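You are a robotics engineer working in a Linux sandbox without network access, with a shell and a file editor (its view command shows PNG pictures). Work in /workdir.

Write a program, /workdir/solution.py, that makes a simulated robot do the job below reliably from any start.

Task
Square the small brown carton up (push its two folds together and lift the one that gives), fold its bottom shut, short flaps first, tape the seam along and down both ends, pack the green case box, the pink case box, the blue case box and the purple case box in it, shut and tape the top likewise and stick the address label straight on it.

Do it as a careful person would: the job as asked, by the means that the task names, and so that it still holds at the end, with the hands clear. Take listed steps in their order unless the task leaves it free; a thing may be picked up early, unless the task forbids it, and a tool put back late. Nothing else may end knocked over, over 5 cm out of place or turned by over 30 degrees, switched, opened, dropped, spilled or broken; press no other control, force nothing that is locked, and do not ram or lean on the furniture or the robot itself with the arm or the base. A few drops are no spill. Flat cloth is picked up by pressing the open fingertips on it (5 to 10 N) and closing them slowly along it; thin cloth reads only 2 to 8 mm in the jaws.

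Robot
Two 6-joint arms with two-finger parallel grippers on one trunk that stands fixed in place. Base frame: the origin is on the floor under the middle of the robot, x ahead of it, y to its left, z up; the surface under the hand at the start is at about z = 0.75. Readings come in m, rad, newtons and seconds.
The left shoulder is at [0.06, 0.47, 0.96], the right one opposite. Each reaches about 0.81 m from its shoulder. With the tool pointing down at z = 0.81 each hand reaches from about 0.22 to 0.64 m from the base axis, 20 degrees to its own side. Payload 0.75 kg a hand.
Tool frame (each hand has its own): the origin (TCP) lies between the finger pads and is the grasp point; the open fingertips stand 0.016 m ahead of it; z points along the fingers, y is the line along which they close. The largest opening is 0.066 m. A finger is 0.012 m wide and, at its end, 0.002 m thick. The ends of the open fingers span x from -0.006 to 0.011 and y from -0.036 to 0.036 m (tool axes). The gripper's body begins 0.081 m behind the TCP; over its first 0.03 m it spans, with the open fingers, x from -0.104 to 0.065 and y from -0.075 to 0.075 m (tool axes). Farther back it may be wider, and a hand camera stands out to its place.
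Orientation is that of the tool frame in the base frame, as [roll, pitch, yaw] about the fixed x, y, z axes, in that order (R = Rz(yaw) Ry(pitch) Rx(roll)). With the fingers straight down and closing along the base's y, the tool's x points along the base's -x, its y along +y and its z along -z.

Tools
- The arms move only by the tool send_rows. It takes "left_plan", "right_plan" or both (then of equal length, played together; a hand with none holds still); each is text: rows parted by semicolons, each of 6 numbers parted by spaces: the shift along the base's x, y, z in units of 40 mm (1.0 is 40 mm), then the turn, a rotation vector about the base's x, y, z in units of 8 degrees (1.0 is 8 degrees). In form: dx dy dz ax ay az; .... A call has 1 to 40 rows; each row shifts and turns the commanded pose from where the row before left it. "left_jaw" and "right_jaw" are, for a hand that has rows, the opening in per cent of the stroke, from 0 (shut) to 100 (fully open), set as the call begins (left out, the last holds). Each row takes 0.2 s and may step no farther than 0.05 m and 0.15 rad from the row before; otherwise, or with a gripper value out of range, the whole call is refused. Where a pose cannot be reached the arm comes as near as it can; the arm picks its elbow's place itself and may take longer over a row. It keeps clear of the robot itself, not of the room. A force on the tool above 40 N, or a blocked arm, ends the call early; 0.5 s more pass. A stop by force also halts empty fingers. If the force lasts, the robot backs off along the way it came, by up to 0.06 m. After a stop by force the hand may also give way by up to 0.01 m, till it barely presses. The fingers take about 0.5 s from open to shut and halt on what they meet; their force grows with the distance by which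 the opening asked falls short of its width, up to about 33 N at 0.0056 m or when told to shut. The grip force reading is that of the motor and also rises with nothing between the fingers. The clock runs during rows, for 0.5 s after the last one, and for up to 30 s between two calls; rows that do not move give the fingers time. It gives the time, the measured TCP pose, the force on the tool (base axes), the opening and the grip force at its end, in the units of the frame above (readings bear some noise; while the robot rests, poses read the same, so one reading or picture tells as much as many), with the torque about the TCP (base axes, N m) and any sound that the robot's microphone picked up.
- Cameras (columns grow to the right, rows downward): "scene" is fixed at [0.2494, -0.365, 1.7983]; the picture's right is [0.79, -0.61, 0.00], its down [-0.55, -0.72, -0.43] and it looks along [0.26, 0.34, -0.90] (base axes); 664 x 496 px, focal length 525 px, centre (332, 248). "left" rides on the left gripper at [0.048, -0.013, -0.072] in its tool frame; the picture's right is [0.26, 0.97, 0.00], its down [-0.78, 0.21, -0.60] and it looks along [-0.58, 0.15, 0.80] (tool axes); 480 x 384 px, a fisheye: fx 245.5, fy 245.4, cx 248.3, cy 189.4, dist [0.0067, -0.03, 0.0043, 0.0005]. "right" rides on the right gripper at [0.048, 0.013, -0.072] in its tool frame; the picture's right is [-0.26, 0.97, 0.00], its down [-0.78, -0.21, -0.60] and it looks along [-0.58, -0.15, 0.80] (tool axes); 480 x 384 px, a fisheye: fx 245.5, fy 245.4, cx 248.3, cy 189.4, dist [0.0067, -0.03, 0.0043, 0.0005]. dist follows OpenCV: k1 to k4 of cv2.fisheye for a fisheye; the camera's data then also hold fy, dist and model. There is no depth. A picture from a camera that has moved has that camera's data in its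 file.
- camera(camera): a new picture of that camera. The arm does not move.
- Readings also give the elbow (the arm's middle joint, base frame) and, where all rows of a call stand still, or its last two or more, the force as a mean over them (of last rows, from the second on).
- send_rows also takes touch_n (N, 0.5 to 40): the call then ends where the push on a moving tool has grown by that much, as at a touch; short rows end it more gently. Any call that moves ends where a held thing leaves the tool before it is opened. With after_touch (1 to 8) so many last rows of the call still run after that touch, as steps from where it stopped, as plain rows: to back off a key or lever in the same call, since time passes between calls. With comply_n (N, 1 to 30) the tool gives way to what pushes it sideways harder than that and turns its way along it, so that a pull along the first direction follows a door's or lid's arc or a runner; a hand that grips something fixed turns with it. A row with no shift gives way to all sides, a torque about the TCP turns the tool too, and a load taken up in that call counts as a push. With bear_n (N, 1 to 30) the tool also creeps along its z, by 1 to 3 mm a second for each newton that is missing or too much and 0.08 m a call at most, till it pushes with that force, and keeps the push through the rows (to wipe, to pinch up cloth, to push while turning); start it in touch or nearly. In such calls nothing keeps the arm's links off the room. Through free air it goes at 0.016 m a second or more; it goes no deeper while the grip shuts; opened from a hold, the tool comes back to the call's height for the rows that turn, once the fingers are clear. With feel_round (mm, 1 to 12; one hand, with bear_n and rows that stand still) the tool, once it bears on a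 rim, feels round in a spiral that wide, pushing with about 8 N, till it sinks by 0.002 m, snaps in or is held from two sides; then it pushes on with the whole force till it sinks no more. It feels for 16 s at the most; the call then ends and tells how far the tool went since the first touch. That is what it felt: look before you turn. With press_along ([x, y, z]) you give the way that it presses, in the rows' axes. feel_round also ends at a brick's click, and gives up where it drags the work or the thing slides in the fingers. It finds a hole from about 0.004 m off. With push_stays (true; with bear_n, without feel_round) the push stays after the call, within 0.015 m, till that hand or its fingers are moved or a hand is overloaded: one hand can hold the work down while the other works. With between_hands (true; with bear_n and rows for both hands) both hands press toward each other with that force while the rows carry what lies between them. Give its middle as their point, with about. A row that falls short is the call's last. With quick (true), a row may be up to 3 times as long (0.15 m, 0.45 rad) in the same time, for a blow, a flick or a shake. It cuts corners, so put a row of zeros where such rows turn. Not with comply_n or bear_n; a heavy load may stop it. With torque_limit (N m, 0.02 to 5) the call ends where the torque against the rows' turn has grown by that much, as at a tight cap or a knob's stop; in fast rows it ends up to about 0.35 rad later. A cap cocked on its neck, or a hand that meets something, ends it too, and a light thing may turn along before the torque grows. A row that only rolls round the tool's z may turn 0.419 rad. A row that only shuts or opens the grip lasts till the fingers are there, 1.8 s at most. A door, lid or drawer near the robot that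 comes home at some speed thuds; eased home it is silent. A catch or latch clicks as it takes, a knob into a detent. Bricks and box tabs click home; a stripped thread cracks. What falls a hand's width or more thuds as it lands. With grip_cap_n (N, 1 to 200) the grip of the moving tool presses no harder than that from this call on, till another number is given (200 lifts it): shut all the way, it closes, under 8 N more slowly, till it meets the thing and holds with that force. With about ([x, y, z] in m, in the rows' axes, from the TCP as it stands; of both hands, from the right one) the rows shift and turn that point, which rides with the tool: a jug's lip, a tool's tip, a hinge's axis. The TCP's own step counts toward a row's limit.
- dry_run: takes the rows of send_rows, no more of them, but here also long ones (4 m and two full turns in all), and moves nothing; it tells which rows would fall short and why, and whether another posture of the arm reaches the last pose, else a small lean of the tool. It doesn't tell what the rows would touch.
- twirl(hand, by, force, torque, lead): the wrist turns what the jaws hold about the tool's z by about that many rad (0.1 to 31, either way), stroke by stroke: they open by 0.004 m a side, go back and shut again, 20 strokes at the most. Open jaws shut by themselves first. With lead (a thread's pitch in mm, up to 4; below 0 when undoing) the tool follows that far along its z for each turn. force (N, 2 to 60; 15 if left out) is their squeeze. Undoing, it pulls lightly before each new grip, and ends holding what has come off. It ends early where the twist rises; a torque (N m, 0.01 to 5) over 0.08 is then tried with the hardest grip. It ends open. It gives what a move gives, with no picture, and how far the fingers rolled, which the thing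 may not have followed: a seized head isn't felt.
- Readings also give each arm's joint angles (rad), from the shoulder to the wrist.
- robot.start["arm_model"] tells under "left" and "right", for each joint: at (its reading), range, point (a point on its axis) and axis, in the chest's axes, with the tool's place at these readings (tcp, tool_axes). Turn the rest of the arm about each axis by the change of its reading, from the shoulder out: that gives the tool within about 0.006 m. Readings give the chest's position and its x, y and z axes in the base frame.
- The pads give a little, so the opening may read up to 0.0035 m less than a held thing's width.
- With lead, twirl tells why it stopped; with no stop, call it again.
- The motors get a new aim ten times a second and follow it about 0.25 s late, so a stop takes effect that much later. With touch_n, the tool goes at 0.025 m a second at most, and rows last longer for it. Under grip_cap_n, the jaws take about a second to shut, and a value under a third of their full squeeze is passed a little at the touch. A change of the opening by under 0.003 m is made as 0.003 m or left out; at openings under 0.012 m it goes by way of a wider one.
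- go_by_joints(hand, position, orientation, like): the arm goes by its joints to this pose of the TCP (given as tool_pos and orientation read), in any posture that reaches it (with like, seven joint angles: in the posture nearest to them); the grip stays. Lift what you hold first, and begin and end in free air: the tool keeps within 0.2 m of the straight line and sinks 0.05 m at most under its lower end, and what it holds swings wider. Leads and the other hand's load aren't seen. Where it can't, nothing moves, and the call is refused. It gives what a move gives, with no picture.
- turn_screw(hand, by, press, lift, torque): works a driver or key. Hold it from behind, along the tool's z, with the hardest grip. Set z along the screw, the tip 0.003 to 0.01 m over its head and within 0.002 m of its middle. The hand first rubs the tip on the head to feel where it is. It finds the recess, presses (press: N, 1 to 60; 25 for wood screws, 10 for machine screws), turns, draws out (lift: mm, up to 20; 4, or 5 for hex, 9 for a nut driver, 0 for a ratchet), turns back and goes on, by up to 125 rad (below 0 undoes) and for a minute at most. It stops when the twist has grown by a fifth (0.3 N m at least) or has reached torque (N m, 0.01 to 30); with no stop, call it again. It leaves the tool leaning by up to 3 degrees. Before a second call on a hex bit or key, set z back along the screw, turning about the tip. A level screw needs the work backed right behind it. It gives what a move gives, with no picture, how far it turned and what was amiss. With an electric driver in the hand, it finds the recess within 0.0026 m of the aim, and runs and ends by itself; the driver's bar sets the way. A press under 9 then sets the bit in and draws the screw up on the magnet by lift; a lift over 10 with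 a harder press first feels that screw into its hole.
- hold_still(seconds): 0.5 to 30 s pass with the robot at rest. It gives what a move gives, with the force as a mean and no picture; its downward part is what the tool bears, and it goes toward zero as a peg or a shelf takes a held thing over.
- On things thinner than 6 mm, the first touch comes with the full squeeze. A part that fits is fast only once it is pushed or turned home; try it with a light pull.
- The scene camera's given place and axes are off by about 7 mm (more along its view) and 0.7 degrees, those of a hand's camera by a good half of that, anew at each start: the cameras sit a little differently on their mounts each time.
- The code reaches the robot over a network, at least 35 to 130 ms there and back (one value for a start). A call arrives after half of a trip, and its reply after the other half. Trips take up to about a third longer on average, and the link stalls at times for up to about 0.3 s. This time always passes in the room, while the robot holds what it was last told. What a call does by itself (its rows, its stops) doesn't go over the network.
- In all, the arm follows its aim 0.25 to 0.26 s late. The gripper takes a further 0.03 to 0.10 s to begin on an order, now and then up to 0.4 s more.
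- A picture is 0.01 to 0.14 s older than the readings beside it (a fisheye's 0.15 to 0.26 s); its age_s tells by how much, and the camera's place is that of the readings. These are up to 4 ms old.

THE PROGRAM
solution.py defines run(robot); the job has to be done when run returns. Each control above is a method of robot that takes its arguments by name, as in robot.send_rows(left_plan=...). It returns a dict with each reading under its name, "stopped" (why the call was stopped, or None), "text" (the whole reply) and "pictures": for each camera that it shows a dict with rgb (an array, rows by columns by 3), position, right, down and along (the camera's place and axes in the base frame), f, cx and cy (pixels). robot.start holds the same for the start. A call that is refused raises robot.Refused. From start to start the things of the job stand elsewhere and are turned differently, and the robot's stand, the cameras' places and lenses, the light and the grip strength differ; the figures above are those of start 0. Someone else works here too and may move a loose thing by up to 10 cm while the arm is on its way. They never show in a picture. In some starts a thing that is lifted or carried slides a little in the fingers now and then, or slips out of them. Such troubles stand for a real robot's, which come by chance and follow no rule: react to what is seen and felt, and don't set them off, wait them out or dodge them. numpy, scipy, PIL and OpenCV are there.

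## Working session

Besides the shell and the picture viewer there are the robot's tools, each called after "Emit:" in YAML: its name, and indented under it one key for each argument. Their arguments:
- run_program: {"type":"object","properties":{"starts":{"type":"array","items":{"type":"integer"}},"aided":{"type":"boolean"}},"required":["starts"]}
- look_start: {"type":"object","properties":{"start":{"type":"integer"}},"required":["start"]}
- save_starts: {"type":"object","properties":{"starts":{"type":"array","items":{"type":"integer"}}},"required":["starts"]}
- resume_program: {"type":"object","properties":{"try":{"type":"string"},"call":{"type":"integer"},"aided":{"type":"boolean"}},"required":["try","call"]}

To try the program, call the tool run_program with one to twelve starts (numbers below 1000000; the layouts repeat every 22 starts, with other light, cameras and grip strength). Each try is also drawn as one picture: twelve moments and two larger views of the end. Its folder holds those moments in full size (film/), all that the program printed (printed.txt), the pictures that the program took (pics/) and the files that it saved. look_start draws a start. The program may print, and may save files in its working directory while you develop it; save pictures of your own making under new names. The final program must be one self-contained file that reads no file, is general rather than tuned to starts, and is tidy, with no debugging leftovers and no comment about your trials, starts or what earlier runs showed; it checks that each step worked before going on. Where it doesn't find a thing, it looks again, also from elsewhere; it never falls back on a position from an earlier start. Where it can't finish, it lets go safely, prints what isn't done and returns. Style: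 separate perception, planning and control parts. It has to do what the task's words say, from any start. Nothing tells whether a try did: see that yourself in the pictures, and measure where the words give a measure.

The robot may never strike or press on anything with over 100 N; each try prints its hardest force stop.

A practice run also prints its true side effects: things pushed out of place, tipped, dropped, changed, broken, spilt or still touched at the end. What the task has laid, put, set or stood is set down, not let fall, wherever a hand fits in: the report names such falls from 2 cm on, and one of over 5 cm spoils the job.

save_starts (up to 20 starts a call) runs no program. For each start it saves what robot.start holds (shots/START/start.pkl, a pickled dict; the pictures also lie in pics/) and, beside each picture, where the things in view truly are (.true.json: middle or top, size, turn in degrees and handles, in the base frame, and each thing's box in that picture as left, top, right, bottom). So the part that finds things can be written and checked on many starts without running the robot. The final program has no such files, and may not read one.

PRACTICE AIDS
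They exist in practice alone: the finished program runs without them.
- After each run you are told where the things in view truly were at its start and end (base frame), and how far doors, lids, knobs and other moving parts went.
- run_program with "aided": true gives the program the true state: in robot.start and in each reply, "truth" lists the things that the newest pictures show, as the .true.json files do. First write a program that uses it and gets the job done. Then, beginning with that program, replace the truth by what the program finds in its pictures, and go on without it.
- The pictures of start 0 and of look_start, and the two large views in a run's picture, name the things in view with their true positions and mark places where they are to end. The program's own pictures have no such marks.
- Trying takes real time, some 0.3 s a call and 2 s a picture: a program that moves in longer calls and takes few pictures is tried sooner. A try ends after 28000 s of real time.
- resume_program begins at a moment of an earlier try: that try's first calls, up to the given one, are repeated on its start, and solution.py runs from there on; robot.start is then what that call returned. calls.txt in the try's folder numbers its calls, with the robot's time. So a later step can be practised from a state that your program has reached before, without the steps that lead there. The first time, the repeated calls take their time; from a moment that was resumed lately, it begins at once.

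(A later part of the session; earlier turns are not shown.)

```bash
cd /workdir && cat final/c_things.py
```

```text
# ---- The things of the job; the numbers of each begin with x, y, height and yaw ----------

CARD = 0.0035
HALF_LENGTH, HALF_WIDTH = 0.120, 0.085
LONG_RIM, SHORT_RIM = 0.0505, 0.047
FLAP = 0.085
LEFT, NEAR, RIGHT, FAR = range(4)
CARTON_NUMBERS = {'place': [0, 1], 'lift': 2, 'yaw': 3, 'roll': 4, 'shear': 5, 'upper': [6, 7, 8, 9],
                  'short': [6, 8], 'long': [7, 9], 'lower': [10, 11, 12, 13]}
BOX = np.array([0.100, 0.054, 0.038])
COLOURS = ('green', 'pink', 'blue', 'purple')
LABEL = np.array([0.114, 0.076])
LABEL_ON_FEEDER = np.array([-0.026, 0.0, 0.0752])


class Carton:
    """The carton, from x, y, lift, yaw, roll, shear and the angles of its four upper and four lower flaps.

    At roll 0 it stands on an end, its long way along the yawed y axis. At roll -90 it lies on a long wall with
    the 'upper' flaps toward the robot. Shear is 0 when it is square and -88 when it is flat. A flap is at 0 in
    line with its wall and at 90 when shut. The lowest point is `lift` above the table."""

    def __init__(self, numbers):
        self.numbers = np.array(numbers, float)
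        x, y, lift, self.yaw, self.roll, self.shear = self.numbers[:6]
        self.upper, self.lower = self.numbers[6:10], self.numbers[10:]
        self.along, self.near, self.up = (rz(self.yaw) @ ry(self.roll) @ np.column_stack([Y, -X, Z])).T
        side, end = self.along, self.near * cos(self.shear) - self.along * sin(self.shear)
        end_out = self.along * cos(self.shear) + self.near * sin(self.shear)
        walls = np.array([side * HALF_LENGTH, end * HALF_WIDTH, -side * HALF_LENGTH, -end * HALF_WIDTH])
        out, halves = np.array([end_out, self.near, -end_out, -self.near]), np.roll(walls, -1, 0)
        rims = np.array([[SHORT_RIM], [LONG_RIM]] * 2) * self.up
        panels = [np.stack([walls - halves - rims + out * CARD / 2, 2 * halves, 2 * rims], 1)]
        halves = halves * (1 - 0.003 / np.linalg.norm(halves, axis=1, keepdims=True))
        for way, angles in ((1, self.upper), (-1, self.lower)):
            c, s = np.cos(np.radians(angles))[:, None], np.sin(np.radians(angles))[:, None]
            corner = walls - halves + way * rims + (out * c + way * self.up * s) * CARD / 2
            panels.append(np.stack([corner, 2 * halves, FLAP * (way * self.up * c - out * s)], 1))
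        shape = Shape(np.concatenate(panels), ['card'] * 12, [CARD] * 12)
        heights = shape.panels[:, :, 2]
        lowest = (heights[:, 0] + np.minimum(heights[:, 1:], 0).sum(1) - np.abs(shape.normals[:, 2]) * CARD / 2).min()
        self.middle = np.array([x, y, TABLE + lift - lowest])
        self.shape = shape.placed(self.middle, np.eye(3))
        self.hinges, self.out = self.middle + walls + rims, out

    def at(self, along, near, up):
        return self.middle + self.along * along + self.near * near + self.up * up

    def on_flap(self, flap, angle, radius, gap=0.0):
        """The point over the middle of an upper flap's outer face, were it at that angle, and the face's normal."""
        normal = self.out[flap] * cos(angle) + self.up * sin(angle)
        return self.hinges[flap] + radius * (self.up * cos(angle) - self.out[flap] * sin(angle)) + (CARD + gap) * normal, normal

    def but(self, **changes):
        """The same carton with some of its numbers changed."""
        numbers = self.numbers.copy()
        for name, value in changes.items():
            numbers[CARTON_NUMBERS[name]] = value
        return Carton(numbers)


def carton_doubt(**doubts):
    doubt = np.zeros(14)
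    for name, value in doubts.items():
        doubt[CARTON_NUMBERS[name]] = value
    return doubt


def carton_shape(numbers):
    return Carton(numbers).shape


def rigid_pose(numbers):
    """The pose of a rigid thing, from x, y, z, yaw, pitch and roll."""
    return np.array(numbers[:3]), rz(numbers[3]) @ ry(numbers[4]) @ rx(numbers[5])


def rigid_numbers(pose):
    return np.r_[pose[0], Rotation.from_matrix(pose[1]).as_euler('ZYX', degrees=True)]


def rigid(shape):
    return lambda numbers: shape.placed(*rigid_pose(numbers))


# The tape gun's frame has its origin in the roller; the handle lies along -x, and the tape runs under -y.
GUN_ROLL = np.array([-0.105, 0.0595, 0.0])
GUN_HANDLE = np.array([-0.230, 0.034, 0.0])
GUN_HEIGHT = TABLE + 0.029
GUN = Shape.joined([Shape.drum(GUN_ROLL, 0.054, 0.048, 'tape', 18), Shape.drum(GUN_ROLL, 0.038, 0.050, 'red'),
                    Shape.block(GUN_HANDLE, (0.127, 0.019, 0.029), 'red'), Shape.drum((0, 0, 0), 0.0115, 0.052, 'dark', 8)])
FEEDER = Shape.joined([Shape.block((0.0045, 0, 0.0368), (0.107, 0.118, 0.0736), 'slate'),
                       Shape([(LABEL_ON_FEEDER - [*LABEL / 2, 0], LABEL[0] * X, LABEL[1] * Y)], ['white'], [0])])
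SHAPES = {'gun': GUN, 'feeder': FEEDER, **{colour: Shape.block((0, 0, 0), BOX, colour) for colour in COLOURS}}
BUILD = {'carton': carton_shape, **{name: rigid(shape) for name, shape in SHAPES.items()}}


def fit_held(view, name, pose, pivot, doubt, turns):
    """The pose of a held thing as the hand's own camera shows it, or None. It may have shifted and turned about
    the pivot as far as `doubt` tells (both in its own frame); the search starts from each of the turns."""
    def moved(numbers):
        axes = turn(np.radians(numbers[3:]))
        return pose[0] + pose[1] @ (pivot + numbers[:3] - axes @ pivot), pose[1] @ axes

    models = {name: (lambda numbers: SHAPES[name].placed(*moved(numbers)), np.zeros(6), np.arange(6))}
    covariance = np.diag(np.r_[PICTURE_DOUBT['left'] / 3, doubt] ** 2)
    fits = [Fit(view, models, np.zeros(12), covariance, (26, 18, 12, 8, 5, 4), np.r_[np.zeros(9), start]) for start in turns]
    best = max(fits, key=lambda fit: fit.match(name) * fit.agreed[name])
    return moved(best.numbers(name)) if best.agreed[name] >= 12 and best.match(name) > 0.35 else None


# ---- What is known -----------------------------------------------------------------------

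JOINT_DOUBT = np.radians([1.2, 0.7, 0.9, 3.0, 2.0, 3.0])
JOINT_DRIFT = math.radians(0.05)
MOUNT_DOUBT = np.r_[np.radians([0.45] * 3), [0.004] * 3]
SCENE_DOUBT = np.r_[np.radians([0.7] * 3), [0.009] * 3]
PICTURE_DOUBT = {'left': np.r_[np.radians([0.3] * 3), [0.0015] * 3], 'scene': np.r_[np.radians([0.03] * 3), [0.0005] * 3]}
PICTURE_DOUBT['right'] = PICTURE_DOUBT['left']


class World:
    """One estimate, as a Kalman filter, of the joints' offsets, the cameras' mounts and the things' numbers."""

    def __init__(self):
        self.mean, self.covariance = np.zeros(0), np.zeros((0, 0))
        self.slots, self.things, self.whites = {}, {}, {}
        self._add('scene', np.zeros(6), SCENE_DOUBT)
        for hand in HANDS:
            self._add(hand, np.zeros(12), np.r_[JOINT_DOUBT, MOUNT_DOUBT])

    def _add(self, name, values, doubt):
        self.slots[name] = len(self.mean) + np.arange(len(values))
        self.mean = np.r_[self.mean, values]
        self.covariance = block_diag(self.covariance, np.diag(np.square(doubt)))

    def forget(self, name):
        if self.things.pop(name, None):
            kept = np.delete(np.arange(len(self.mean)), self.slots.pop(name))
            self.mean, self.covariance = self.mean[kept], self.covariance[np.ix_(kept, kept)]
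            self.slots = {other: np.searchsorted(kept, slot) for other, slot in self.slots.items()}

    def expect(self, name, numbers, doubt):
        """Sets a thing's numbers anew, each with how far it may be off (0: not at all)."""
        self.forget(name)
        free = np.flatnonzero(doubt)
        self.things[name] = (np.array(numbers, float), free)
        self._add(name, np.array(numbers, float)[free], np.array(doubt, float)[free])

    def __contains__(self, name):
        return name in self.things

    def __getitem__(self, name):
        numbers, free = self.things[name]
        numbers = numbers.copy()
        numbers[free] = self.mean[self.slots[name]]
        return numbers

    def doubt(self, name):
        numbers, free = self.things[name]
        doubt = np.zeros(len(numbers))
        doubt[free] = np.sqrt(np.diag(self.covariance)[self.slots[name]])
        return doubt

    def shape(self, name):
        return BUILD[name](self[name])

    def offsets(self, hand):
        """What has to be added to an arm's joint readings."""
        return self.mean[self.slots[hand][:6]]

    def unsure(self, hand):
        """The greatest doubt, in degrees, that is left about an arm's offsets."""
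        return math.degrees(math.sqrt(np.diag(self.covariance)[self.slots[hand][:6]].max()))

    def view(self, camera, picture, joints=None):
        """The picture at the camera's estimated pose. Its `lever` tells how that pose hangs on the estimate."""
        u, _, vt = np.linalg.svd(np.column_stack([picture['right'], picture['down'], picture['along']]))
        place, axes, own = np.array(picture['position'], float), u @ vt, self.mean[self.slots[camera]]
        if camera == 'scene':
            place, axes, lever = place + own[3:], turn(own[:3]) @ axes, np.eye(6)
        else:
            read_at, read_axes = fk(camera, joints)
            (at, tool), points, joint_axes = chain(camera, joints + own[:6])
            place = at + tool @ (read_axes.T @ (place - read_at) + own[9:])
            axes = tool @ turn(own[6:9]) @ read_axes.T @ axes
            lever = np.hstack([np.vstack([joint_axes.T, np.cross(joint_axes, place - points).T]), block_diag(tool, tool)])
        view = View(picture, (place, axes), self.whites.get(camera))
        view.camera, view.lever = camera, lever
        self.whites[camera] = view.white
        return view

    def _fit(self, view, names, reaches=None, start=None):
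        """A fit of those things to the view; also how its unknowns hang on the estimate, and their covariance."""
        link = np.zeros((6, len(self.mean)))
        link[:, self.slots[view.camera]] = view.lever
        slots = np.concatenate([self.slots[name] for name in names])
        link = np.vstack([link, np.eye(len(self.mean))[slots]])
        covariance = link @ self.covariance @ link.T
        covariance[:6, :6] += np.diag(PICTURE_DOUBT[view.camera] ** 2)
        if reaches is None:
            unsure = view.focal[0] * math.sqrt(np.trace(covariance[:3, :3])) > 6 or max(self.doubt(n)[4:].max() for n in names) > 3.5
            reaches = ((24, 16) if unsure else ()) + (12, 8, 5, 3, 3)
        mean = np.r_[np.zeros(6), self.mean[slots]]
        models = {name: (BUILD[name], self[name], self.things[name][1]) for name in names}
        state = np.concatenate([view.fix] + [(start or {}).get(n, self[n])[self.things[n][1]] for n in names])
        return Fit(view, models, mean, covariance, reaches, state), link, covariance

    def _slid(self, view, name):
        """The thing's numbers, with its place and yaw searched for as widely as they are in doubt."""
        numbers, doubt, shape = self[name], self.doubt(name), self.shape(name)
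        if doubt[:2].max() > 0.007:
            middle = np.r_[numbers[:2], shape.panels[:, 0, 2].mean()]
            numbers[[0, 1, 3]] += slide_to_fit(view, shape, middle, 2.5 * doubt[:2].max(), min(90, 2.5 * doubt[3]))
        return numbers

    def learn(self, view):
        """Takes in a view. Gives for each thing True (seen), False (not where it should be) or None (hidden)."""
        verdict, names = {}, list(self.things)
        if view.camera in HANDS:
            self.covariance[self.slots[view.camera][:6], self.slots[view.camera][:6]] += JOINT_DRIFT ** 2
        start = {name: self._slid(view, name) for name in names}
        while names:
            fit, link, before = self._fit(view, names, start=start)
            doubtful = [name for name in names if fit.match(name) < 0.5 and fit.shown[name]]
            if not doubtful:
                verdict.update({name: fit.agreed[name] >= 14 or None for name in names})
                gain = self.covariance @ link.T @ np.linalg.inv(before)
                self.mean = self.mean + gain @ (fit.state - fit.mean)
                self.covariance = self.covariance - gain @ (before - fit.covariance) @ gain.T
                view.fix = fit.state[:6].copy()
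                break
            if max(fit.agreed[name] * (name not in doubtful) for name in names) < 40:
                doubtful = [min(doubtful, key=fit.match)]
            verdict.update({name: False if fit.shown[name] >= 20 else None for name in doubtful})
            names = [name for name in names if name not in doubtful]
        return verdict

    def best_guess(self, view, name, guesses, doubt):
        """Fits each guess at a thing's numbers to the view; gives the best numbers, or None if none will do."""
        trial, best, numbers = copy.deepcopy(self), 0.0, None
        for guess in guesses:
            trial.expect(name, guess, doubt)
            fit = trial._fit(view, [name], (10, 6, 4, 3), {name: trial._slid(view, name)})[0]
            score = fit.match(name) ** 3 * fit.agreed[name]
            if score > best and fit.match(name) > 0.65 and fit.agreed[name] >= 20:
                best, numbers = score, fit.numbers(name)
        return numbers

    def find(self, view, name):
        """Looks all over a view for a thing as it lies at the start. Tells whether it was found."""
        if name == 'carton':
            doubt = carton_doubt(place=0.04, yaw=14)
            guesses = [[*at[:2], 0, 0, -90, -88] + [0] * 8 for at in patches(view, 'card', TABLE, 0.20, 1)]
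        elif name == 'gun':
            doubt = [0.007, 0.007, 0, 10, 0, 0]
            guesses = [[*(at - rz(yaw) @ GUN_ROLL)[:2], GUN_HEIGHT, yaw, 0, 0] for yaw in range(0, 360, 20)
                       for at in patches(view, 'tape', TABLE + 0.05, 0.08, 1, 'red')]
        elif name == 'feeder':
            doubt = [0.018, 0.018, 0, 10, 0, 0]
            guesses = [[*at[:2], TABLE, yaw, 0, 0] for at in patches(view, 'slate', TABLE + 0.07, 0.10, 5, 'white')
                       for yaw in (-20, 20)]
        else:
            doubt = [0.016, 0.016, 0, 40, 0, 0]
            guesses = [[*at[:2], TABLE + BOX[2] / 2, 0, 0, 0] for at in patches(view, name, TABLE + 0.035, 0.06, 3, 'white')]
        numbers = self.best_guess(view, name, guesses, doubt)
        if numbers is not None:
            self.expect(name, numbers, doubt)
        return numbers is not None
```

```bash
cd /workdir && cat final/h_erecting.py final/i_folding.py
```

```text
# ======================================================================================
# The steps: squaring the carton up, standing it on end, sliding it and turning it over
# ======================================================================================

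FOLDING_STATION = (0.415, -0.10, 0.0)
PACKING_STATION = (0.40, 0.03, 0.0)
TAPING_STATION = (0.435, -0.16, 55.0)
CORNER_JAWS = 0.040
FLAT_DOUBT = carton_doubt(place=0.004, yaw=1.5)
TUBE_DOUBT = carton_doubt(place=0.012, yaw=4, shear=6, upper=2, lower=2)
STANDING_DOUBT = carton_doubt(place=0.012, yaw=4, shear=3, upper=2, lower=2)


class Erecting(Skill):
    """Brings the carton into shape and into place."""

    def room_for(self, cartons):
        """How near the other things come to the carton in any of those states."""
        others = Shape.joined([self.world.shape(name) for name in self.scout.lying - {'carton'}])
        return min(others.distance(corners(carton.shape)).min() for carton in cartons)

    @staticmethod
    def opened(flat, angle, shift=0.0):
        """The lying carton with its end walls at that angle to the table, the wall under it shifted along."""
        slide = flat.along * (HALF_WIDTH * (-sin(flat.shear) - cos(angle)) + shift)
        return flat.but(place=(flat.middle + slide)[:2], shear=angle - 90)

    def _shift(self, flat):
        """How far the carton is slid along as it opens, for the right hand to reach over it."""
        return min(0.0, -0.14 - self.opened(flat, 90).middle[1])

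    def _squaring_cost(self, flat):
        states = [flat] + [self.opened(flat, angle, self._shift(flat)) for angle in (60, 90, 135)]
        right_tip = flat.middle - flat.along * 0.23
        gun = self.world.shape('gun').distance(right_tip[None] + Z * 0.02)[0]
        return (max(0, 1 - self.room_for(states) / 0.025) * 4 + max(0, 1 - gun / 0.05) * 4 + abs(flat.yaw) / 12
                + abs(flat.middle[0] - 0.42) / 0.04 + max(0, abs(flat.middle[1] + 0.19) - 0.04) / 0.04)

    def place_flat(self):
        """Slides the flat carton to where both hands reach it and it has room to open."""
        for _ in range(4):
            self.scout.locate('carton', FLAT_DOUBT)
            flat = self.carton
            goals = [flat.but(place=(x, y), yaw=0) for x in (0.385, 0.40, 0.42) for y in np.arange(-0.28, -0.05, 0.03)]
            goal = min(goals, key=lambda g: self._squaring_cost(g) + 3 * norm(g.middle - flat.middle))
            if self._squaring_cost(flat) < self._squaring_cost(goal) + 0.8:
                return
            self.scout.park('left')
            spot = np.r_[(flat.middle - flat.along * 0.02)[:2], TABLE + 2 * CARD]
            numbers = self.drag('right', 'carton', spot, np.r_[goal.middle[:2], 0], 9)
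            self.world.expect('carton', numbers, FLAT_DOUBT * 4)
            self.scout.park('right')
            self.scout.look('scene')

    def square(self):
        """The left fingers stop the fold that lies on the table while the right ones push the other fold toward
        it and lift it. The walls are then bent well past upright, so that they spring back to square."""
        body, flat = self.body, self.carton
        shift, along = self._shift(flat), flat.along

        def foot(offset):
            return np.r_[self.opened(self.carton, 90).middle[:2], TABLE] + along * offset

        def stop(lean, moved=0.0, height=0.0):
            axes = frame(-flat.up * 0.18 - along * sin(lean) - Z * cos(lean), -flat.up)
            return with_tip(foot(HALF_LENGTH + 0.006 + moved + felt['left']) + Z * height, axes)

        def lifter(angle, lean, moved=0.0, height=0.0, contact=0.011):
            fold = foot(moved + felt['right'] - HALF_LENGTH - 0.17 * cos(angle)) + Z * (0.005 + 0.17 * sin(angle) + height)
            axes = frame(along * sin(lean) - Z * cos(lean) - flat.up * np.interp(angle, (25, 90), (0, 0.25)), flat.up)
            return fold - axes @ [-0.006 - 0.287 * contact, 0, TIP - contact], axes

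        def both(angle, force, lean=5, share=0.0, stop_lean=24, stop_press=10.0, press=0.0, height=0.0):
            left = (*stop(stop_lean, shift * share, 0.003 * (share > 0)), -along * force - Z * stop_press)
            return left, (*lifter(angle, lean, shift * share, height), along * force - Z * press)

        def go(*steps, speed=0.05):
            body.move(speed, 25, left=[left for left, _ in steps], right=[right for _, right in steps])

        def outside(height):
            return {'left': stop(24, 0.008, height), 'right': lifter(2, 5, -0.008, height)}

        felt = dict.fromkeys(HANDS, 0.0)
        for hand in HANDS:
            body.approach(hand, lambda: [outside(0.05)[hand], outside(0.015)[hand]], [(0,)], 0)
        self.refine(FLAT_DOUBT, 'left', 'right', 'scene')
        body.move(**outside(0.012))
        body.settle(*HANDS)
        body.move(0.02, **{hand: (*pose, -2 * Z) for hand, pose in outside(0).items()})
        go(both(2, 7, stop_press=2, press=2), speed=0.02)
        felt = {hand: (arm.pose[0] - arm.wanted[0]) @ along for hand, arm in self.arms.items()}
        go(both(2, 12, press=1), both(5, 16), both(9, 18), both(14, 20), both(20, 20), both(27, 14), speed=0.035)
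        go(both(38, 9, stop_press=4))
        if (self.arms['right'].pose[0] - self.arms['right'].wanted[0]) @ along > 0.006:
            raise Trouble('the fold did not give')
        go(both(45, 7, 0, 0.45, stop_press=0), both(55, 6, -8, 1, 30, 0), both(65, 5, -18, 1, 36, 0, 2),
           both(74, 4, -25, 1, 44, 0, 4), both(80, 3, -30, 1, 50, 0, 6, -0.002), both(88, 3, -32, 1, 50, 0, 10, -0.004))
        away = stop(50, shift + 0.03, 0.015)
        body.move(left=[away, shifted(away, along * 0.09 + Z * 0.05)])
        over = [(*lifter(angle, -32, shift, -0.004), along * 3 - Z * 10) for angle in (97, 105, 113, 120, 128, 137)]
        body.move(0.04, right=over, rest=7)
        back = ((130, -30, 0), (118, -30, 0), (105, -28, 0), (95, -20, 0.002), (84, -10, 0.01))
        body.move(0.025, right=[lifter(angle, lean, shift, height) for angle, lean, height in back])
        body.move(right=shifted(self.arms['right'].wanted, -along * 0.04 + Z * 0.05))
        self.scout.lying.discard('carton')
        self.world.expect('carton', self.opened(self.carton, 90, shift).numbers, TUBE_DOUBT)
        self.scout.park(*HANDS)
        self.scout.locate('carton', TUBE_DOUBT)

    def stand_up(self):
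        """Pinches the topmost bottom flap, lifts the carton by it and swings it upright about its far lower edge."""
        body, tube, arm = self.body, self.carton, self.arms['right']
        goal = self.station(tube.but(roll=0, shear=0), FOLDING_STATION)
        foot = goal.at(0, HALF_WIDTH + 0.002, -LONG_RIM - FLAP)
        to_pinch = np.array([0.174, 0, 0.105 + LONG_RIM + FLAP])

        def make(yaw, flip, last_bend):
            def hand(place, carton_yaw, roll, bend):
                return place, rz(carton_yaw) @ ry(roll + bend) @ rx(yaw) @ frame(-Z, flip * X)

            start = self.carton.at(0, -0.087, 0.105)
            hanging = foot + rz(goal.yaw) @ ry(-38) @ to_pinch + Z * 0.012
            poses = [hand(start + (hanging - start) * [share, share, min(1, 1.2 * share)], tube.yaw + (goal.yaw - tube.yaw) * share,
                          52 * share - 90, 12 * (1 - share)) for share in np.linspace(0, 1, 5)]
            poses += [hand(foot + rz(goal.yaw) @ ry(38 * share - 38) @ (to_pinch - X * 0.05 * sin(last_bend * share)) - Z * 0.002,
                           goal.yaw, 38 * share - 38, -last_bend * share) for share in np.linspace(0, 1, 5)]
            return [backed(poses[0], 0.075), *poses, backed(poses[-1], 0.065)]

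        options = [(abs(yaw - 25) / 40 + bend / 15, yaw, flip, bend) for yaw in (15, 25, 35, 45) for flip in (1, -1) for bend in (0, 8, 16)]
        arguments = body.approach('right', make, options, 0.046, without=['carton'])
        self.refine(TUBE_DOUBT / 3, 'right', 'scene')
        poses = make(*arguments)
        body.move(right=poses[:2])
        body.settle('right')
        body.move(jaws={'right': 0}, grip=10, rest=1.4)
        body.move(0.06, 17, right=poses[2:-1], rest=0.4)
        body.move(jaws={'right': 0.05}, rest=0.6)
        body.move(right=poses[-1], grip=200)
        self.world.expect('carton', goal.numbers, STANDING_DOUBT)
        self.scout.park('right')
        self.scout.locate('carton', STANDING_DOUBT)

    def station(self, carton, wish):
        """The carton at that station (x, y, yaw), or as near to it as other things allow."""
        tried = [carton.but(place=(wish[0] + dx, wish[1] + dy), yaw=wish[2]) for dx in (0, -0.015) for dy in (0, -0.02, -0.04, 0.02, 0.04)]
        return min(tried, key=lambda c: max(0, 0.03 - self.room_for([c])) * 4 + norm(c.middle[:2] - wish[:2]))

    def moved_to(self, goal):
        """Expects the carton there, with the boxes in it."""
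        for colour in set(COLOURS) - self.scout.lying:
            self.world.forget(colour)
        self.world.expect('carton', goal.numbers, self.world.doubt('carton'))

    def slide(self, wish):
        """Takes the standing carton between both hands and slides it to the station."""
        for _ in range(4):
            self.scout.examine(self.doubt)
            now = self.carton
            goal = self.station(now, wish)
            if norm(goal.middle - now.middle) < 0.012 and abs(goal.yaw - now.yaw) < 4:
                return
            self._slide(goal)
        raise Trouble('the carton does not stay where it is put')

    def _carry(self, goal, stages, holds, options, opening):
        """Both hands take the carton through the stages: each a share of the way to the goal, a lift, a gap between
        fingers and card, and a squeeze. `holds(hand, carton, gap, *option)` gives a hand's pose and way of pushing."""
        body, chosen = self.body, {}

        def states(start):
            turned = np.r_[np.ones(5), np.zeros(9)] * (goal.numbers - start.numbers)
            return [Carton(start.numbers + turned * share).but(lift=lift) for share, lift, _, _ in stages]

        def way(hand, cartons, *option):
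            held = [holds(hand, carton, gap, *option) for carton, (_, _, gap, _) in zip(cartons, stages)]
            return [(*pose, push * force) for (pose, push), (*_, force) in zip(held, stages)]

        cartons = states(self.carton)
        for hand in HANDS:
            make = functools.partial(way, hand, cartons)
            fit = clear_options(hand, make, options(hand), [carton.shape for carton in cartons], opening, 0.002, 0.02)
            chosen[hand] = body.approach(hand, make, fit, opening, without=['carton', OTHER[hand]])
        self.confirm()
        body.settle(*HANDS)
        ways = {hand: way(hand, states(self.carton), *chosen[hand]) for hand in HANDS}
        body.move(0.03, **{hand: poses[1] for hand, poses in ways.items()}, rest=0.4)
        body.move(0.04, 18, **{hand: poses[2:-2] for hand, poses in ways.items()})
        body.move(0.02, **{hand: poses[-2:] for hand, poses in ways.items()})
        self.moved_to(goal if goal.roll == 0 else goal.but(roll=0, upper=goal.lower[[0, 3, 2, 1]], lower=90))
        self.scout.park(*HANDS)

    @staticmethod
    def _clasp(hand, carton, gap, roll, pitch):
        """Both open fingertips on an end wall. They grip card only if they stand nearly square on it."""
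        out = carton.along * SIDE[hand]
        axes = rz(carton.yaw) @ ry(carton.roll) @ pointing(-Y * SIDE[hand], pitch * cos(carton.roll), roll)
        to_open_end = 0.022 * (1 if carton.upper.sum() < carton.lower.sum() else -1)
        return with_tip(carton.at(SIDE[hand] * (HALF_LENGTH + CARD + gap), 0, to_open_end), axes), -out

    @staticmethod
    def _corner(hand, carton, gap, bearing, follow, pitch, roll):
        """The half-open jaws astride an upright corner: the left far one or the right near one."""
        normals = SIDE[hand] * np.array([carton.along, -carton.near])
        corner = carton.middle + np.array([HALF_LENGTH + CARD, HALF_WIDTH + CARD]) @ normals
        axes = pointing(rz(bearing + follow * carton.yaw) @ Y * -SIDE[hand], pitch, roll)
        for normal in normals:
            outer = np.sign(axes[:, 1] @ normal) * CORNER_JAWS / 2
            corner = corner + normal * (gap - min(axes @ [x, outer, 0] @ normal for x in (-0.006, 0.011)))
        return with_tip(corner, axes), level(carton.middle - corner)

    def _slide(self, goal):
        """A carton that is turned far is beyond a clasp and is taken by its corners, if flaps keep it square."""
        now = self.carton
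        stages = [(0, 0, 0.018, 0), *[(share, 0, 0, 7) for share in (0, 0.25, 0.5, 0.75, 1, 1)], (1, 0, 0.018, 0)]
        if max(now.upper.max(), now.lower.max()) < 45 or max(abs(now.yaw), abs(goal.yaw)) < 20:
            return self._carry(goal, stages, self._clasp, lambda hand: [(0, roll, 7) for roll in (0, 30, -30)], WIDE)

        def options(hand):
            for option in itertools.product(range(-50, 11, 10), (1, 0.7), (25, 35, 45), (0, 20, 40, 60)):
                across = [self._corner(hand, carton, 0, *option)[0][1][:, 1] @ carton.out[:2].T for carton in (now, goal)]
                skew = max(abs(heading(v * np.sign(v[0])) - 45) for v in across)
                if skew < 24:
                    yield (skew / 20 + abs(option[3]) / 80, *option)

        self._carry(goal, stages, self._corner, options, CORNER_JAWS)

    @property
    def doubt(self):
        return carton_doubt(place=0.008, yaw=3, shear=4 if self.carton.upper.max() < 45 else 1.5, upper=2 * (self.carton.upper.min() < 85))

    def turn_over(self):
        """Clasps the end walls between both hands' open fingertips, lifts the carton and rolls it half round."""
        self.scout.examine(self.doubt)
        goal = self.station(self.carton, PACKING_STATION).but(roll=180)
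        rolls = np.arange(0, 181, 15)
        high = math.hypot(LONG_RIM + FLAP, HALF_WIDTH + CARD) + 0.015
        lifts = [high + TABLE - self.carton.but(roll=roll).middle[2] for roll in rolls]
        stages = [(0, 0, 0.02, 0), (0, 0, 0, 9), *[(roll / 180, lift, 0, 9) for roll, lift in zip(rolls, lifts)],
                  (1, 0.008, 0, 9), (1, -0.002, 0, 9), (1, -0.002, 0.02, 0)]
        options = [(abs(pitch) / 10, roll, pitch) for roll in range(-180, 180, 30) for pitch in (0, 6)]
        self._carry(goal, stages, self._clasp, lambda hand: options, WIDE)
        self.scout.locate('carton', self.doubt)

# ======================================================================================
# The steps: folding the flaps
# ======================================================================================

END_FLAP = {'left': LEFT, 'right': RIGHT}
FOLDED_DOUBT = carton_doubt(place=0.008, yaw=3, shear=2, upper=2)
SET_SHARE = 0.6
SETTING_TIME = 12


class Folding(Skill):
    """Creased card springs back, and the light carton slides from any push that nothing balances. So the flaps
    are bent in pairs or with the carton pressed down, and held until the creases have set."""

    def _inspect(self, expected, **more):
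        """Takes the hands off and measures how the carton has come out."""
        self.world.expect('carton', expected.numbers, FOLDED_DOUBT)
        self.scout.park(*HANDS)
        self.scout.examine(FOLDED_DOUBT + carton_doubt(**more))

    def short_flaps(self, deepest):
        """Bends both short flaps far in at once, so that they come to rest nearly level."""
        body = self.body
        self.scout.examine(STANDING_DOUBT / 2)

        def push(hand, angle, gap=0.0, force=3.5):
            tip, normal = self.carton.on_flap(END_FLAP[hand], angle, 0.062, 0.0035 + gap)
            way = -level(self.carton.out[END_FLAP[hand]])
            return (*with_tip(tip, pointing(way, np.interp(angle, (0, 90, 140), (40, 48, 61)))), -normal * force * (gap == 0))

        def both(*steps, speed=0.05, rest=0.0):
            body.move(speed, rest=rest, **{hand: [push(hand, *step) for step in steps] for hand in HANDS})

        first = self.carton.upper[[LEFT, RIGHT]].min()
        for hand in HANDS:
            body.approach(hand, lambda: [push(hand, first, 0.022), push(hand, deepest)], [(0,)], 0, without=['carton'])
        self.confirm()
        both((first, 0.012))
        body.settle(*HANDS)
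        if first < 30:
            both((first, 0, 0), (15,), (30,), (45,), (60,), (45, 0, 1), (28, 0, 0), (45,))
        both(*[(angle,) for angle in np.linspace(max(first, 60), deepest, 6)], rest=0.4)
        body.wait(SETTING_TIME)
        both((deepest - 15, 0, 2), (100, 0, 1), (80, 0, 0), (60, 0.02), (40, 0.04))
        self._inspect(self.carton.but(short=SET_SHARE * deepest, shear=0), short=6)
        if self.carton.upper[[LEFT, RIGHT]].min() < SET_SHARE * deepest - 14:
            raise Trouble('the short flaps did not stay down')

    def _fork(self, inset, height, roll, opening=WIDE, force=0.0):
        """The left hand astride the near flap's end: one fingertip is over the short flap, the other outside."""
        carton = self.carton
        tip = carton.at(HALF_LENGTH - inset, HALF_WIDTH - 0.042 - roll * 4e-5, LONG_RIM + height)
        return (*with_tip(tip, pointing(-carton.along, 30, -roll), opening / 2 + 0.001), -Z * force)

    def _thumb(self, height, force=0.0, inset=0.028):
        """The right fingertips over the short flap at their end."""
        carton = self.carton
        return (*with_tip(carton.at(inset - HALF_LENGTH, -0.025, LONG_RIM + height), pointing(carton.along, 34)), -Z * force)

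    def bend_near_flap(self):
        """Both hands press the short flaps down while the left one rolls the near flap in over them."""
        body, fork, thumb = self.body, self._fork, self._thumb
        rolls = (35, 48, 60, 75, 90, 102)
        body.approach('right', lambda: [thumb(0.05), thumb(-0.008)], [(0,)], 0, without=['carton'])
        body.approach('left', lambda: [fork(-0.02, 0.06, 15), fork(0.028, 0, 25), *[fork(0.028, 0, roll) for roll in rolls],
                                       fork(-0.045, 0.02, 75)], [(0,)], WIDE, without=['carton'])
        self.confirm()
        body.move(left=[fork(-0.01, 0.05, 15), fork(0.022, 0.035, 15)], right=[thumb(0.04), thumb(0.035)])
        body.settle(*HANDS)
        body.move(0.04, left=[fork(0.028, 0.006, 20), fork(0.028, -0.004, 25, force=15)], right=[thumb(0.006), thumb(-0.007, 12)])
        body.move(0.05, 20, left=[fork(0.028, -0.004, roll, force=15) for roll in rolls])
        for opening in (0.057, 0.048, 0.040):
            body.move(jaws={'left': opening}, left=fork(0.028, -0.004, rolls[-1], opening, 15), grip=200, rest=0.4)
        body.wait(8)
        body.move(right=thumb(-0.007, 16), left=fork(0.028, -0.002, 98, 0.040, 2))
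        body.move(jaws={'left': WIDE}, left=fork(0.028, 0.005, 90), rest=0.4)
        body.move(left=[fork(0, 0.008, 82), fork(-0.045, 0.02, 75)])
        body.move(0.04, right=[thumb(-0.002), thumb(0.03, 0, 0.01), thumb(0.05, 0, -0.03)])
        self._inspect(self.carton.but(upper=[87, 39, 87, self.carton.upper[FAR]]), upper=[0, 6, 0, 0])
        if self.carton.upper[NEAR] < 26:
            raise Trouble('the near flap did not bend')

    def long_flaps(self):
        """The left hand shuts the near flap while the right one stops the carton by the far flap. Then the left
        hand presses the carton down while the right one shuts the far flap."""
        body, before, flaps = self.body, self.carton, {'left': NEAR, 'right': FAR}

        def way(hand, steps, yaw, pitch, roll):
            """Each step: the angles of the near and the far flap, the gap to them, and the pushes on them."""
            poses, carton = [], self.carton
            for near, far, gap, *forces in steps:
                angle, force = (near, forces[0]) if hand == 'left' else (far, forces[1])
                tip, normal = carton.on_flap(flaps[hand], max(angle, carton.upper[flaps[hand]]), 0.055, 0.002 + gap)
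                axes = pointing(rz(yaw) @ carton.along * -SIDE[hand], pitch, roll)
                balance = carton.near * forces[1] * cos(far) * (hand == 'left' and near == 90)
                poses.append((*with_tip(tip + carton.along * 0.006 * SIDE[hand], axes), -normal * force - balance))
            return poses

        def both(*steps):
            body.move(0.04, **{hand: way(hand, steps, *chosen[hand]) for hand in HANDS})

        options = {'left': [(0, yaw, pitch, roll) for yaw in (30, 45) for pitch in (42, 50) for roll in (70, -70)],
                   'right': [(abs(yaw - 10) / 30 + abs(pitch - 42) / 30, yaw, pitch, roll)
                             for yaw in (0, 10, 20) for pitch in (35, 42, 50) for roll in (0, 25)]}
        passed = [(*step, 0, 0) for step in ((0, 0, 0.035), (0, 0, 0), (90, 0, 0), (90, 25, 0), (90, 50, 0), (90, 90, 0), (50, 50, 0.02))]
        shapes = [before.but(long=np.maximum(step[:2], before.upper[[NEAR, FAR]])).shape for step in passed]
        chosen = {}
        for hand in HANDS:
            make = functools.partial(way, hand, passed)
            fit = clear_options(hand, make, options[hand], shapes, 0, 0.006, 0.06)
            chosen[hand] = body.approach(hand, make, fit, 0, without=['carton'])
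        self.confirm()
        both((0, 0, 0.018, 0, 0))
        body.settle(*HANDS)
        both((0, 0, 0, 0, 0), *[(angle, 2, 0, angle / 20, 1.5) for angle in range(50, 91, 10)], (90, 2, 0, 14, 1.5))
        both(*[(90, angle, 0, 14, 5.5) for angle in range(10, 91, 10)], (90, 90, 0, 8, 8))
        body.wait(SETTING_TIME)
        both(*[(angle, angle, gap, force, force)
               for angle, gap, force in ((90, 0, 5), (78, 0, 3), (66, 0, 1.5), (54, 0.002, 0), (48, 0.025, 0))])
        self._inspect(self.carton.but(short=88, long=SET_SHARE * 90), long=3)
        if self.carton.upper[[NEAR, FAR]].min() < 44:
            raise Trouble('the long flaps did not stay down')
```

```bash
cd /workdir && cat final/g_boxes.py
```

```text
# ======================================================================================
# The steps: moving the boxes
# ======================================================================================

BOX_GRIP, BOX_WEIGHT = 12, 0.8
GAP_UNDER_BOX = 0.008


def box_grip(lean, flip, skew=0):
    """The tool's pose in a box's frame: the jaws close on its long sides, a little above its middle."""
    return with_tip((0, 0, 0.002), rx(skew) @ ry(lean) @ frame(-Z, flip * Y))


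def backed(pose, back, up=0.0):
    return shifted(pose, Z * up - pose[1][:, 2] * back)


def corners(shape):
    p = shape.panels
    return np.concatenate([p[:, 0] + a * p[:, 1] + b * p[:, 2] for a in (0, 0.25, 0.5, 0.75, 1) for b in (0, 0.5, 1)])


def lying_box(x, y, yaw):
    return np.array([x, y, TABLE + BOX[2] / 2, yaw, 0, 0])


class Skill:
    """What the steps have in common."""

    def __init__(self, body, scout):
        self.body, self.scout, self.world, self.arms = body, scout, body.world, body.arms

    @property
    def carton(self):
        return Carton(self.world['carton'])

    def refine(self, doubt, *cameras):
        """With the hands near it: makes sure that the carton is still there, and takes up its place more closely."""
        before = self.carton
        if not self.scout.sees('carton', doubt, *cameras) or norm(self.carton.middle - before.middle) > 0.014:
            raise Trouble('the carton is not where it was')

    def confirm(self):
        """Makes sure, as far as the arms let it be seen from above, that the carton has not been moved."""
        trial = copy.deepcopy(self.world)
        trial.expect('carton', trial['carton'], carton_doubt(place=0.006, yaw=2))
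        if trial.learn(self.body.view('scene'))['carton'] is False or norm(trial['carton'][:2] - self.carton.middle[:2]) > 0.009:
            raise Trouble('the carton is not where it was')

    def holding(self, hand, pose):
        """The tool's pose at which the held thing has that pose."""
        return compose(pose, inverse(self.arms[hand].load.pose))

    def check_load(self, hand):
        """Makes sure that the hand still holds its load, and takes up how that lies in the fingers."""
        arm = self.arms[hand]
        load = arm.load
        if arm.gap < 0.015:
            arm.load = None
            raise Trouble(f'the {load.name} has slipped out of the fingers')
        self.body.move(**{hand: []}, rest=0.4)
        pose = fit_held(self.body.view(hand), load.name, compose(arm.pose, load.pose), inverse(load.pose)[0],
                        [0.005, 0.001, 0.005, 2.5, 7, 2.5], [Y * swing for swing in (0, -7, 7)])
        if pose is not None:
            load.pose = compose(inverse(arm.pose), pose)

    def drag(self, hand, name, spot, goal, force):
        """Presses two open fingertips on a spot of a thing's top and slides it to the goal (x, y, yaw)."""
        now = self.world[name]
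        middle, swing = np.r_[now[:2], 0], goal[2] - now[3]

        def make(bearing, pitch, roll, push=0):
            axes = pointing(rz(bearing) @ X, pitch, roll)
            path = [with_tip(middle + share * np.r_[goal[:2] - now[:2], 0] + rz(share * swing) @ (spot - middle),
                             rz(share * swing) @ axes) for share in (0, 0.5, 1)]
            way = np.r_[unit(goal[:2] - now[:2]) * 0.3, -1]
            on = [(*shifted(pose, Z * 0.004), push * (way if k else -Z)) for k, pose in enumerate(path)]
            return [shifted(path[0], Z * 0.04), shifted(path[0], Z * 0.012), *on, shifted(path[-1], Z * 0.04)]

        across = [now[3] + 90 + side + k for side in (0, 180) for k in (0, -15, 15)] if name in COLOURS else range(-90, 91, 15)
        options = [(0.01 * abs(pitch - 65), bearing, pitch, roll) for bearing in across for pitch in (80, 65, 50, 40)
                   for roll in (0, 180)]
        arguments = self.body.approach(hand, make, options, 0.05, without=[name])
        poses = make(*arguments, force)
        self.body.move(**{hand: poses[1]})
        self.body.settle(hand)
        self.body.move(0.03, **{hand: poses[2]}, rest=0.4)
        self.body.move(0.04, 15, **{hand: poses[3:5]}, rest=0.4)
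        self.body.move(0.04, **{hand: [(*self.arms[hand].pose, -0.5 * force * Z), shifted(self.arms[hand].pose, Z * 0.05)]})
        now[[0, 1, 3]] = goal
        return now


class Boxes(Skill):
    """Picks boxes up and sets them down."""

    def _to_box(self, colour, lean, flip, skew):
        grip = compose(rigid_pose(self.world[colour]), box_grip(lean, flip, skew))
        return [backed(grip, 0.03, 0.025), backed(grip, 0.005, 0.022), grip, shifted(grip, Z * 0.06)]

    @staticmethod
    def grips(leans=(0, -15, 15, -30, 30, -45, 45, -55, 55)):
        return [(abs(lean) / 90 + abs(skew) / 15, lean, flip, skew) for lean in leans for flip in (1, -1) for skew in (0, -9, 9)]

    def can_pick(self, hand, colour, options=None):
        room = self.body.room(hand, [colour, OTHER[hand]], WIDE)
        try:
            return choose(room, lambda *a: self._to_box(colour, *a), options or self.grips(), PARKED[hand], 0.002)[0]
        except NoRoom:
            return None

    def pick(self, hand, colour, options=None):
        """Takes the box up by one of those grips; tells whether it lay there and is held now."""
        body, arm = self.body, self.arms[hand]
        before = self.world[colour]
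        grip = body.approach(hand, lambda *a: self._to_box(colour, *a), options or self.grips(), WIDE, 0.002, without=[colour])
        body.settle(hand, within=0.003, tries=1)
        if not self.scout.sees(colour, LYING_DOUBT, hand, 'scene'):
            self.scout.locate(colour)
            return False
        if norm(self.world[colour][:2] - before[:2]) > 0.015 or abs(wrap(self.world[colour][3] - before[3])) > 10:
            return False
        poses = self._to_box(colour, *grip)
        body.move(**{hand: poses[1]})
        body.settle(hand)
        body.move(0.04, **{hand: poses[2]})
        body.settle(hand, within=0.003, tries=1)
        body.move(jaws={hand: 0}, grip=BOX_GRIP, rest=1.2)
        if not 0.049 < arm.gap < 0.058:
            body.move(jaws={hand: WIDE}, rest=0.6)
            body.move(**{hand: poses[3]})
            return False
        held = compose(inverse(arm.pose), rigid_pose(self.world[colour]))
        arm.load = Load(colour, (held[0] * [1, 0, 1], box_grip(*grip[:2])[1].T), BOX_BALLS, BOX_WEIGHT)
        self.world.forget(colour)
        self.scout.lying.discard(colour)
        body.move(**{hand: poses[3]})
        return True

    def put(self, hand, places):
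        """Sets the held box on the table at the best of the places, each a cost and the box's numbers."""
        body, arm = self.body, self.arms[hand]

        def make(numbers):
            down = self.holding(hand, rigid_pose(numbers))
            return [shifted(down, Z * 0.06), shifted(down, Z * GAP_UNDER_BOX)]

        numbers, = body.approach(hand, make, places, least=0.003)
        above, near = make(numbers)
        body.move(**{hand: near})
        body.settle(hand, within=0.003, tries=1)
        body.move(0.03, **{hand: shifted(near, -Z * (GAP_UNDER_BOX + 0.002))})
        body.move(jaws={hand: WIDE}, rest=0.6)
        self.world.expect(arm.load.name, numbers, LYING_DOUBT)
        self.scout.lying.add(arm.load.name)
        arm.load = None
        body.move(**{hand: above})

    def _places(self, spots, swings):
        """Places at those spots that are free, each with the box's long way toward the left shoulder or near it."""
        others = [self.world[name][:2] for name in COLOURS if name in self.world]
        return [(cost + abs(k) / 60, lying_box(x, y, heading([x, y, 0] - shoulder('left')) + k + half))
                for cost, (x, y) in spots if min((norm(other - [x, y]) for other in others), default=1) > 0.115
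                for k in swings for half in (0, 180)]

    def _draw_near(self, colour):
        """Slides a box that no hand can grip toward a shoulder, as far as there is room."""
        now = self.world[colour]
        others = Shape.joined([self.world.shape(name) for name in self.world.things if name != colour])
        tried = []
        for hand in HANDS:
            away = np.r_[now[:2], 0] - shoulder(hand) * [1, 1, 0]
            for bearing, swing in itertools.product(range(-60, 61, 20), (0, -20, 20)):
                for length in np.arange(0.02, 0.17, 0.02):
                    goal = lying_box(*(now[:3] - rz(bearing) @ unit(away) * length)[:2], now[3] + swing * min(1, length / 0.06))
                    if others.distance(corners(BUILD[colour](goal))).min() < 0.012:
                        break
                    line = goal[:3] - shoulder(hand)
                    reach = math.hypot(*line[:2]) - 0.13 * abs(cos(goal[3] - heading(line))) ** 3
                    tried.append((max(reach, 0.53) + 0.1 * length + 0.5 * norm(away), hand, goal[[0, 1, 3]]))
        for _, hand, goal in sorted(tried, key=lambda t: t[0])[:12]:
            self.scout.park(OTHER[hand])
            try:
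                self.world.expect(colour, self.drag(hand, colour, now[:3] + Z * BOX[2] / 2, goal, 4), 3 * LYING_DOUBT)
            except NoRoom:
                continue
            self.scout.park(hand)
            return self.scout.locate(colour, 3 * LYING_DOUBT)
        raise Trouble(f'the {colour} box cannot be reached')

    def clear_away(self, depth):
        """Moves the boxes that lie less far ahead than `depth` to the left, out of the way."""
        aside = [(3 * abs(x - 0.42) + 4 * abs(y - 0.43), (x, y)) for x in (0.36, 0.42, 0.48, 0.54) for y in (0.37, 0.43, 0.50, 0.56)]
        between_hands = [(3 * y, (x, y)) for x in (0.335, 0.36, 0.40) for y in (0.0, 0.03, 0.06, 0.09, 0.12)]
        for _ in range(16):
            in_way = sorted((c for c in COLOURS if self.world[c][0] < depth and self.world[c][1] < 0.33), key=lambda c: -self.world[c][1])
            if not in_way:
                return
            hand, colour = next((pair for pair in itertools.product(HANDS, in_way) if self.can_pick(*pair)), (None, in_way[0]))
            if hand is None:
                self._draw_near(colour)
                continue
            self.scout.park(OTHER[hand])
            if self.pick(hand, colour):
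                self.put(hand, self._places(aside, (0, -15, 15)) if hand == 'left' else self._places(between_hands, range(-90, 90, 15)))
                self.scout.look('scene')
        raise Trouble('the boxes could not be cleared away')

    def _into_slot(self, slot, held, tilt, half, swing):
        """The way down into a corner of the carton. The box is tilted there so that the hand clears the walls."""
        carton = self.carton
        axes = rz(carton.yaw + 90 + swing) @ rx(tilt * slot[1]) @ rz(half)
        height = TABLE + 2 * CARD + (BOX[1] * sin(tilt) + BOX[2] * cos(tilt)) / 2
        middle = np.r_[carton.at(0.057 * slot[0], 0.037 * slot[1], 0)[:2], height]
        return [compose((middle + Z * up - carton.near * slot[1] * inward, axes), inverse(held))
                for up, inward in ((0.21, 0), (0.11, 0), (GAP_UNDER_BOX, 0), (0.003, 0))]

    def pack(self, colour, slot):
        """Sets a box into the corner (along, near: each 1 or -1) of the open carton."""
        body, arm = self.body, self.arms['left']
        self.scout.locate('carton', STANDING_DOUBT / 2)
        ways = [(tilt / 40, tilt, half, 0) for tilt in (12, 15, 18, 21, 24) for half in (0, 180)]

        def fitting(lean, flip, skew):
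            held = inverse(box_grip(lean, flip, skew))
            room = Room('left', hand_balls('left', 0.062), [self.carton.shape])
            try:
                return choose(room, lambda *a: self._into_slot(slot, held, *a), ways, PARKED['left'], 0.001, 0.008)[2]
            except NoRoom:
                return np.inf

        costs = {lean: fitting(lean, 1, 0) for lean in range(-30, 31, 6)}
        grips = [(cost, lean * flip, flip, 0) for lean, cost in costs.items() if cost < np.inf for flip in (1, -1)]
        if not grips:
            raise NoRoom('the left hand finds no way into the carton')
        if not any(self.pick('left', colour, grips) for _ in range(4)):
            raise Trouble(f'the {colour} box was not gripped')

        def make(*way):
            return self._into_slot(slot, arm.load.pose, *way)

        way, q, _ = choose(body.room('left', opening=0.056), lambda *a: make(*a)[:3], ways, arm.goal, -0.003, 0.008)
        body.travel('left', q)
        self.check_load('left')
        self.scout.sees('carton', STANDING_DOUBT / 4, 'scene', 'left')
        poses = make(*way)
        body.move(left=poses[:2])
        body.settle('left')
        body.move(0.04, left=poses[2])
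        body.settle('left', within=0.003, tries=1)
        body.move(0.02, left=shifted(poses[3], -Z * 0.004))
        body.move(jaws={'left': 0.064}, rest=0.8)
        middle = compose(arm.wanted, arm.load.pose)[0]
        arm.load = None
        self.world.expect(colour, lying_box(*middle[:2], self.carton.yaw + 90) + np.r_[0, 0, 2 * CARD, 0, 0, 0], 2 * LYING_DOUBT)
        body.move(0.04, left=backed(arm.wanted, 0.035))
        body.move(left=poses[1::-1])
```

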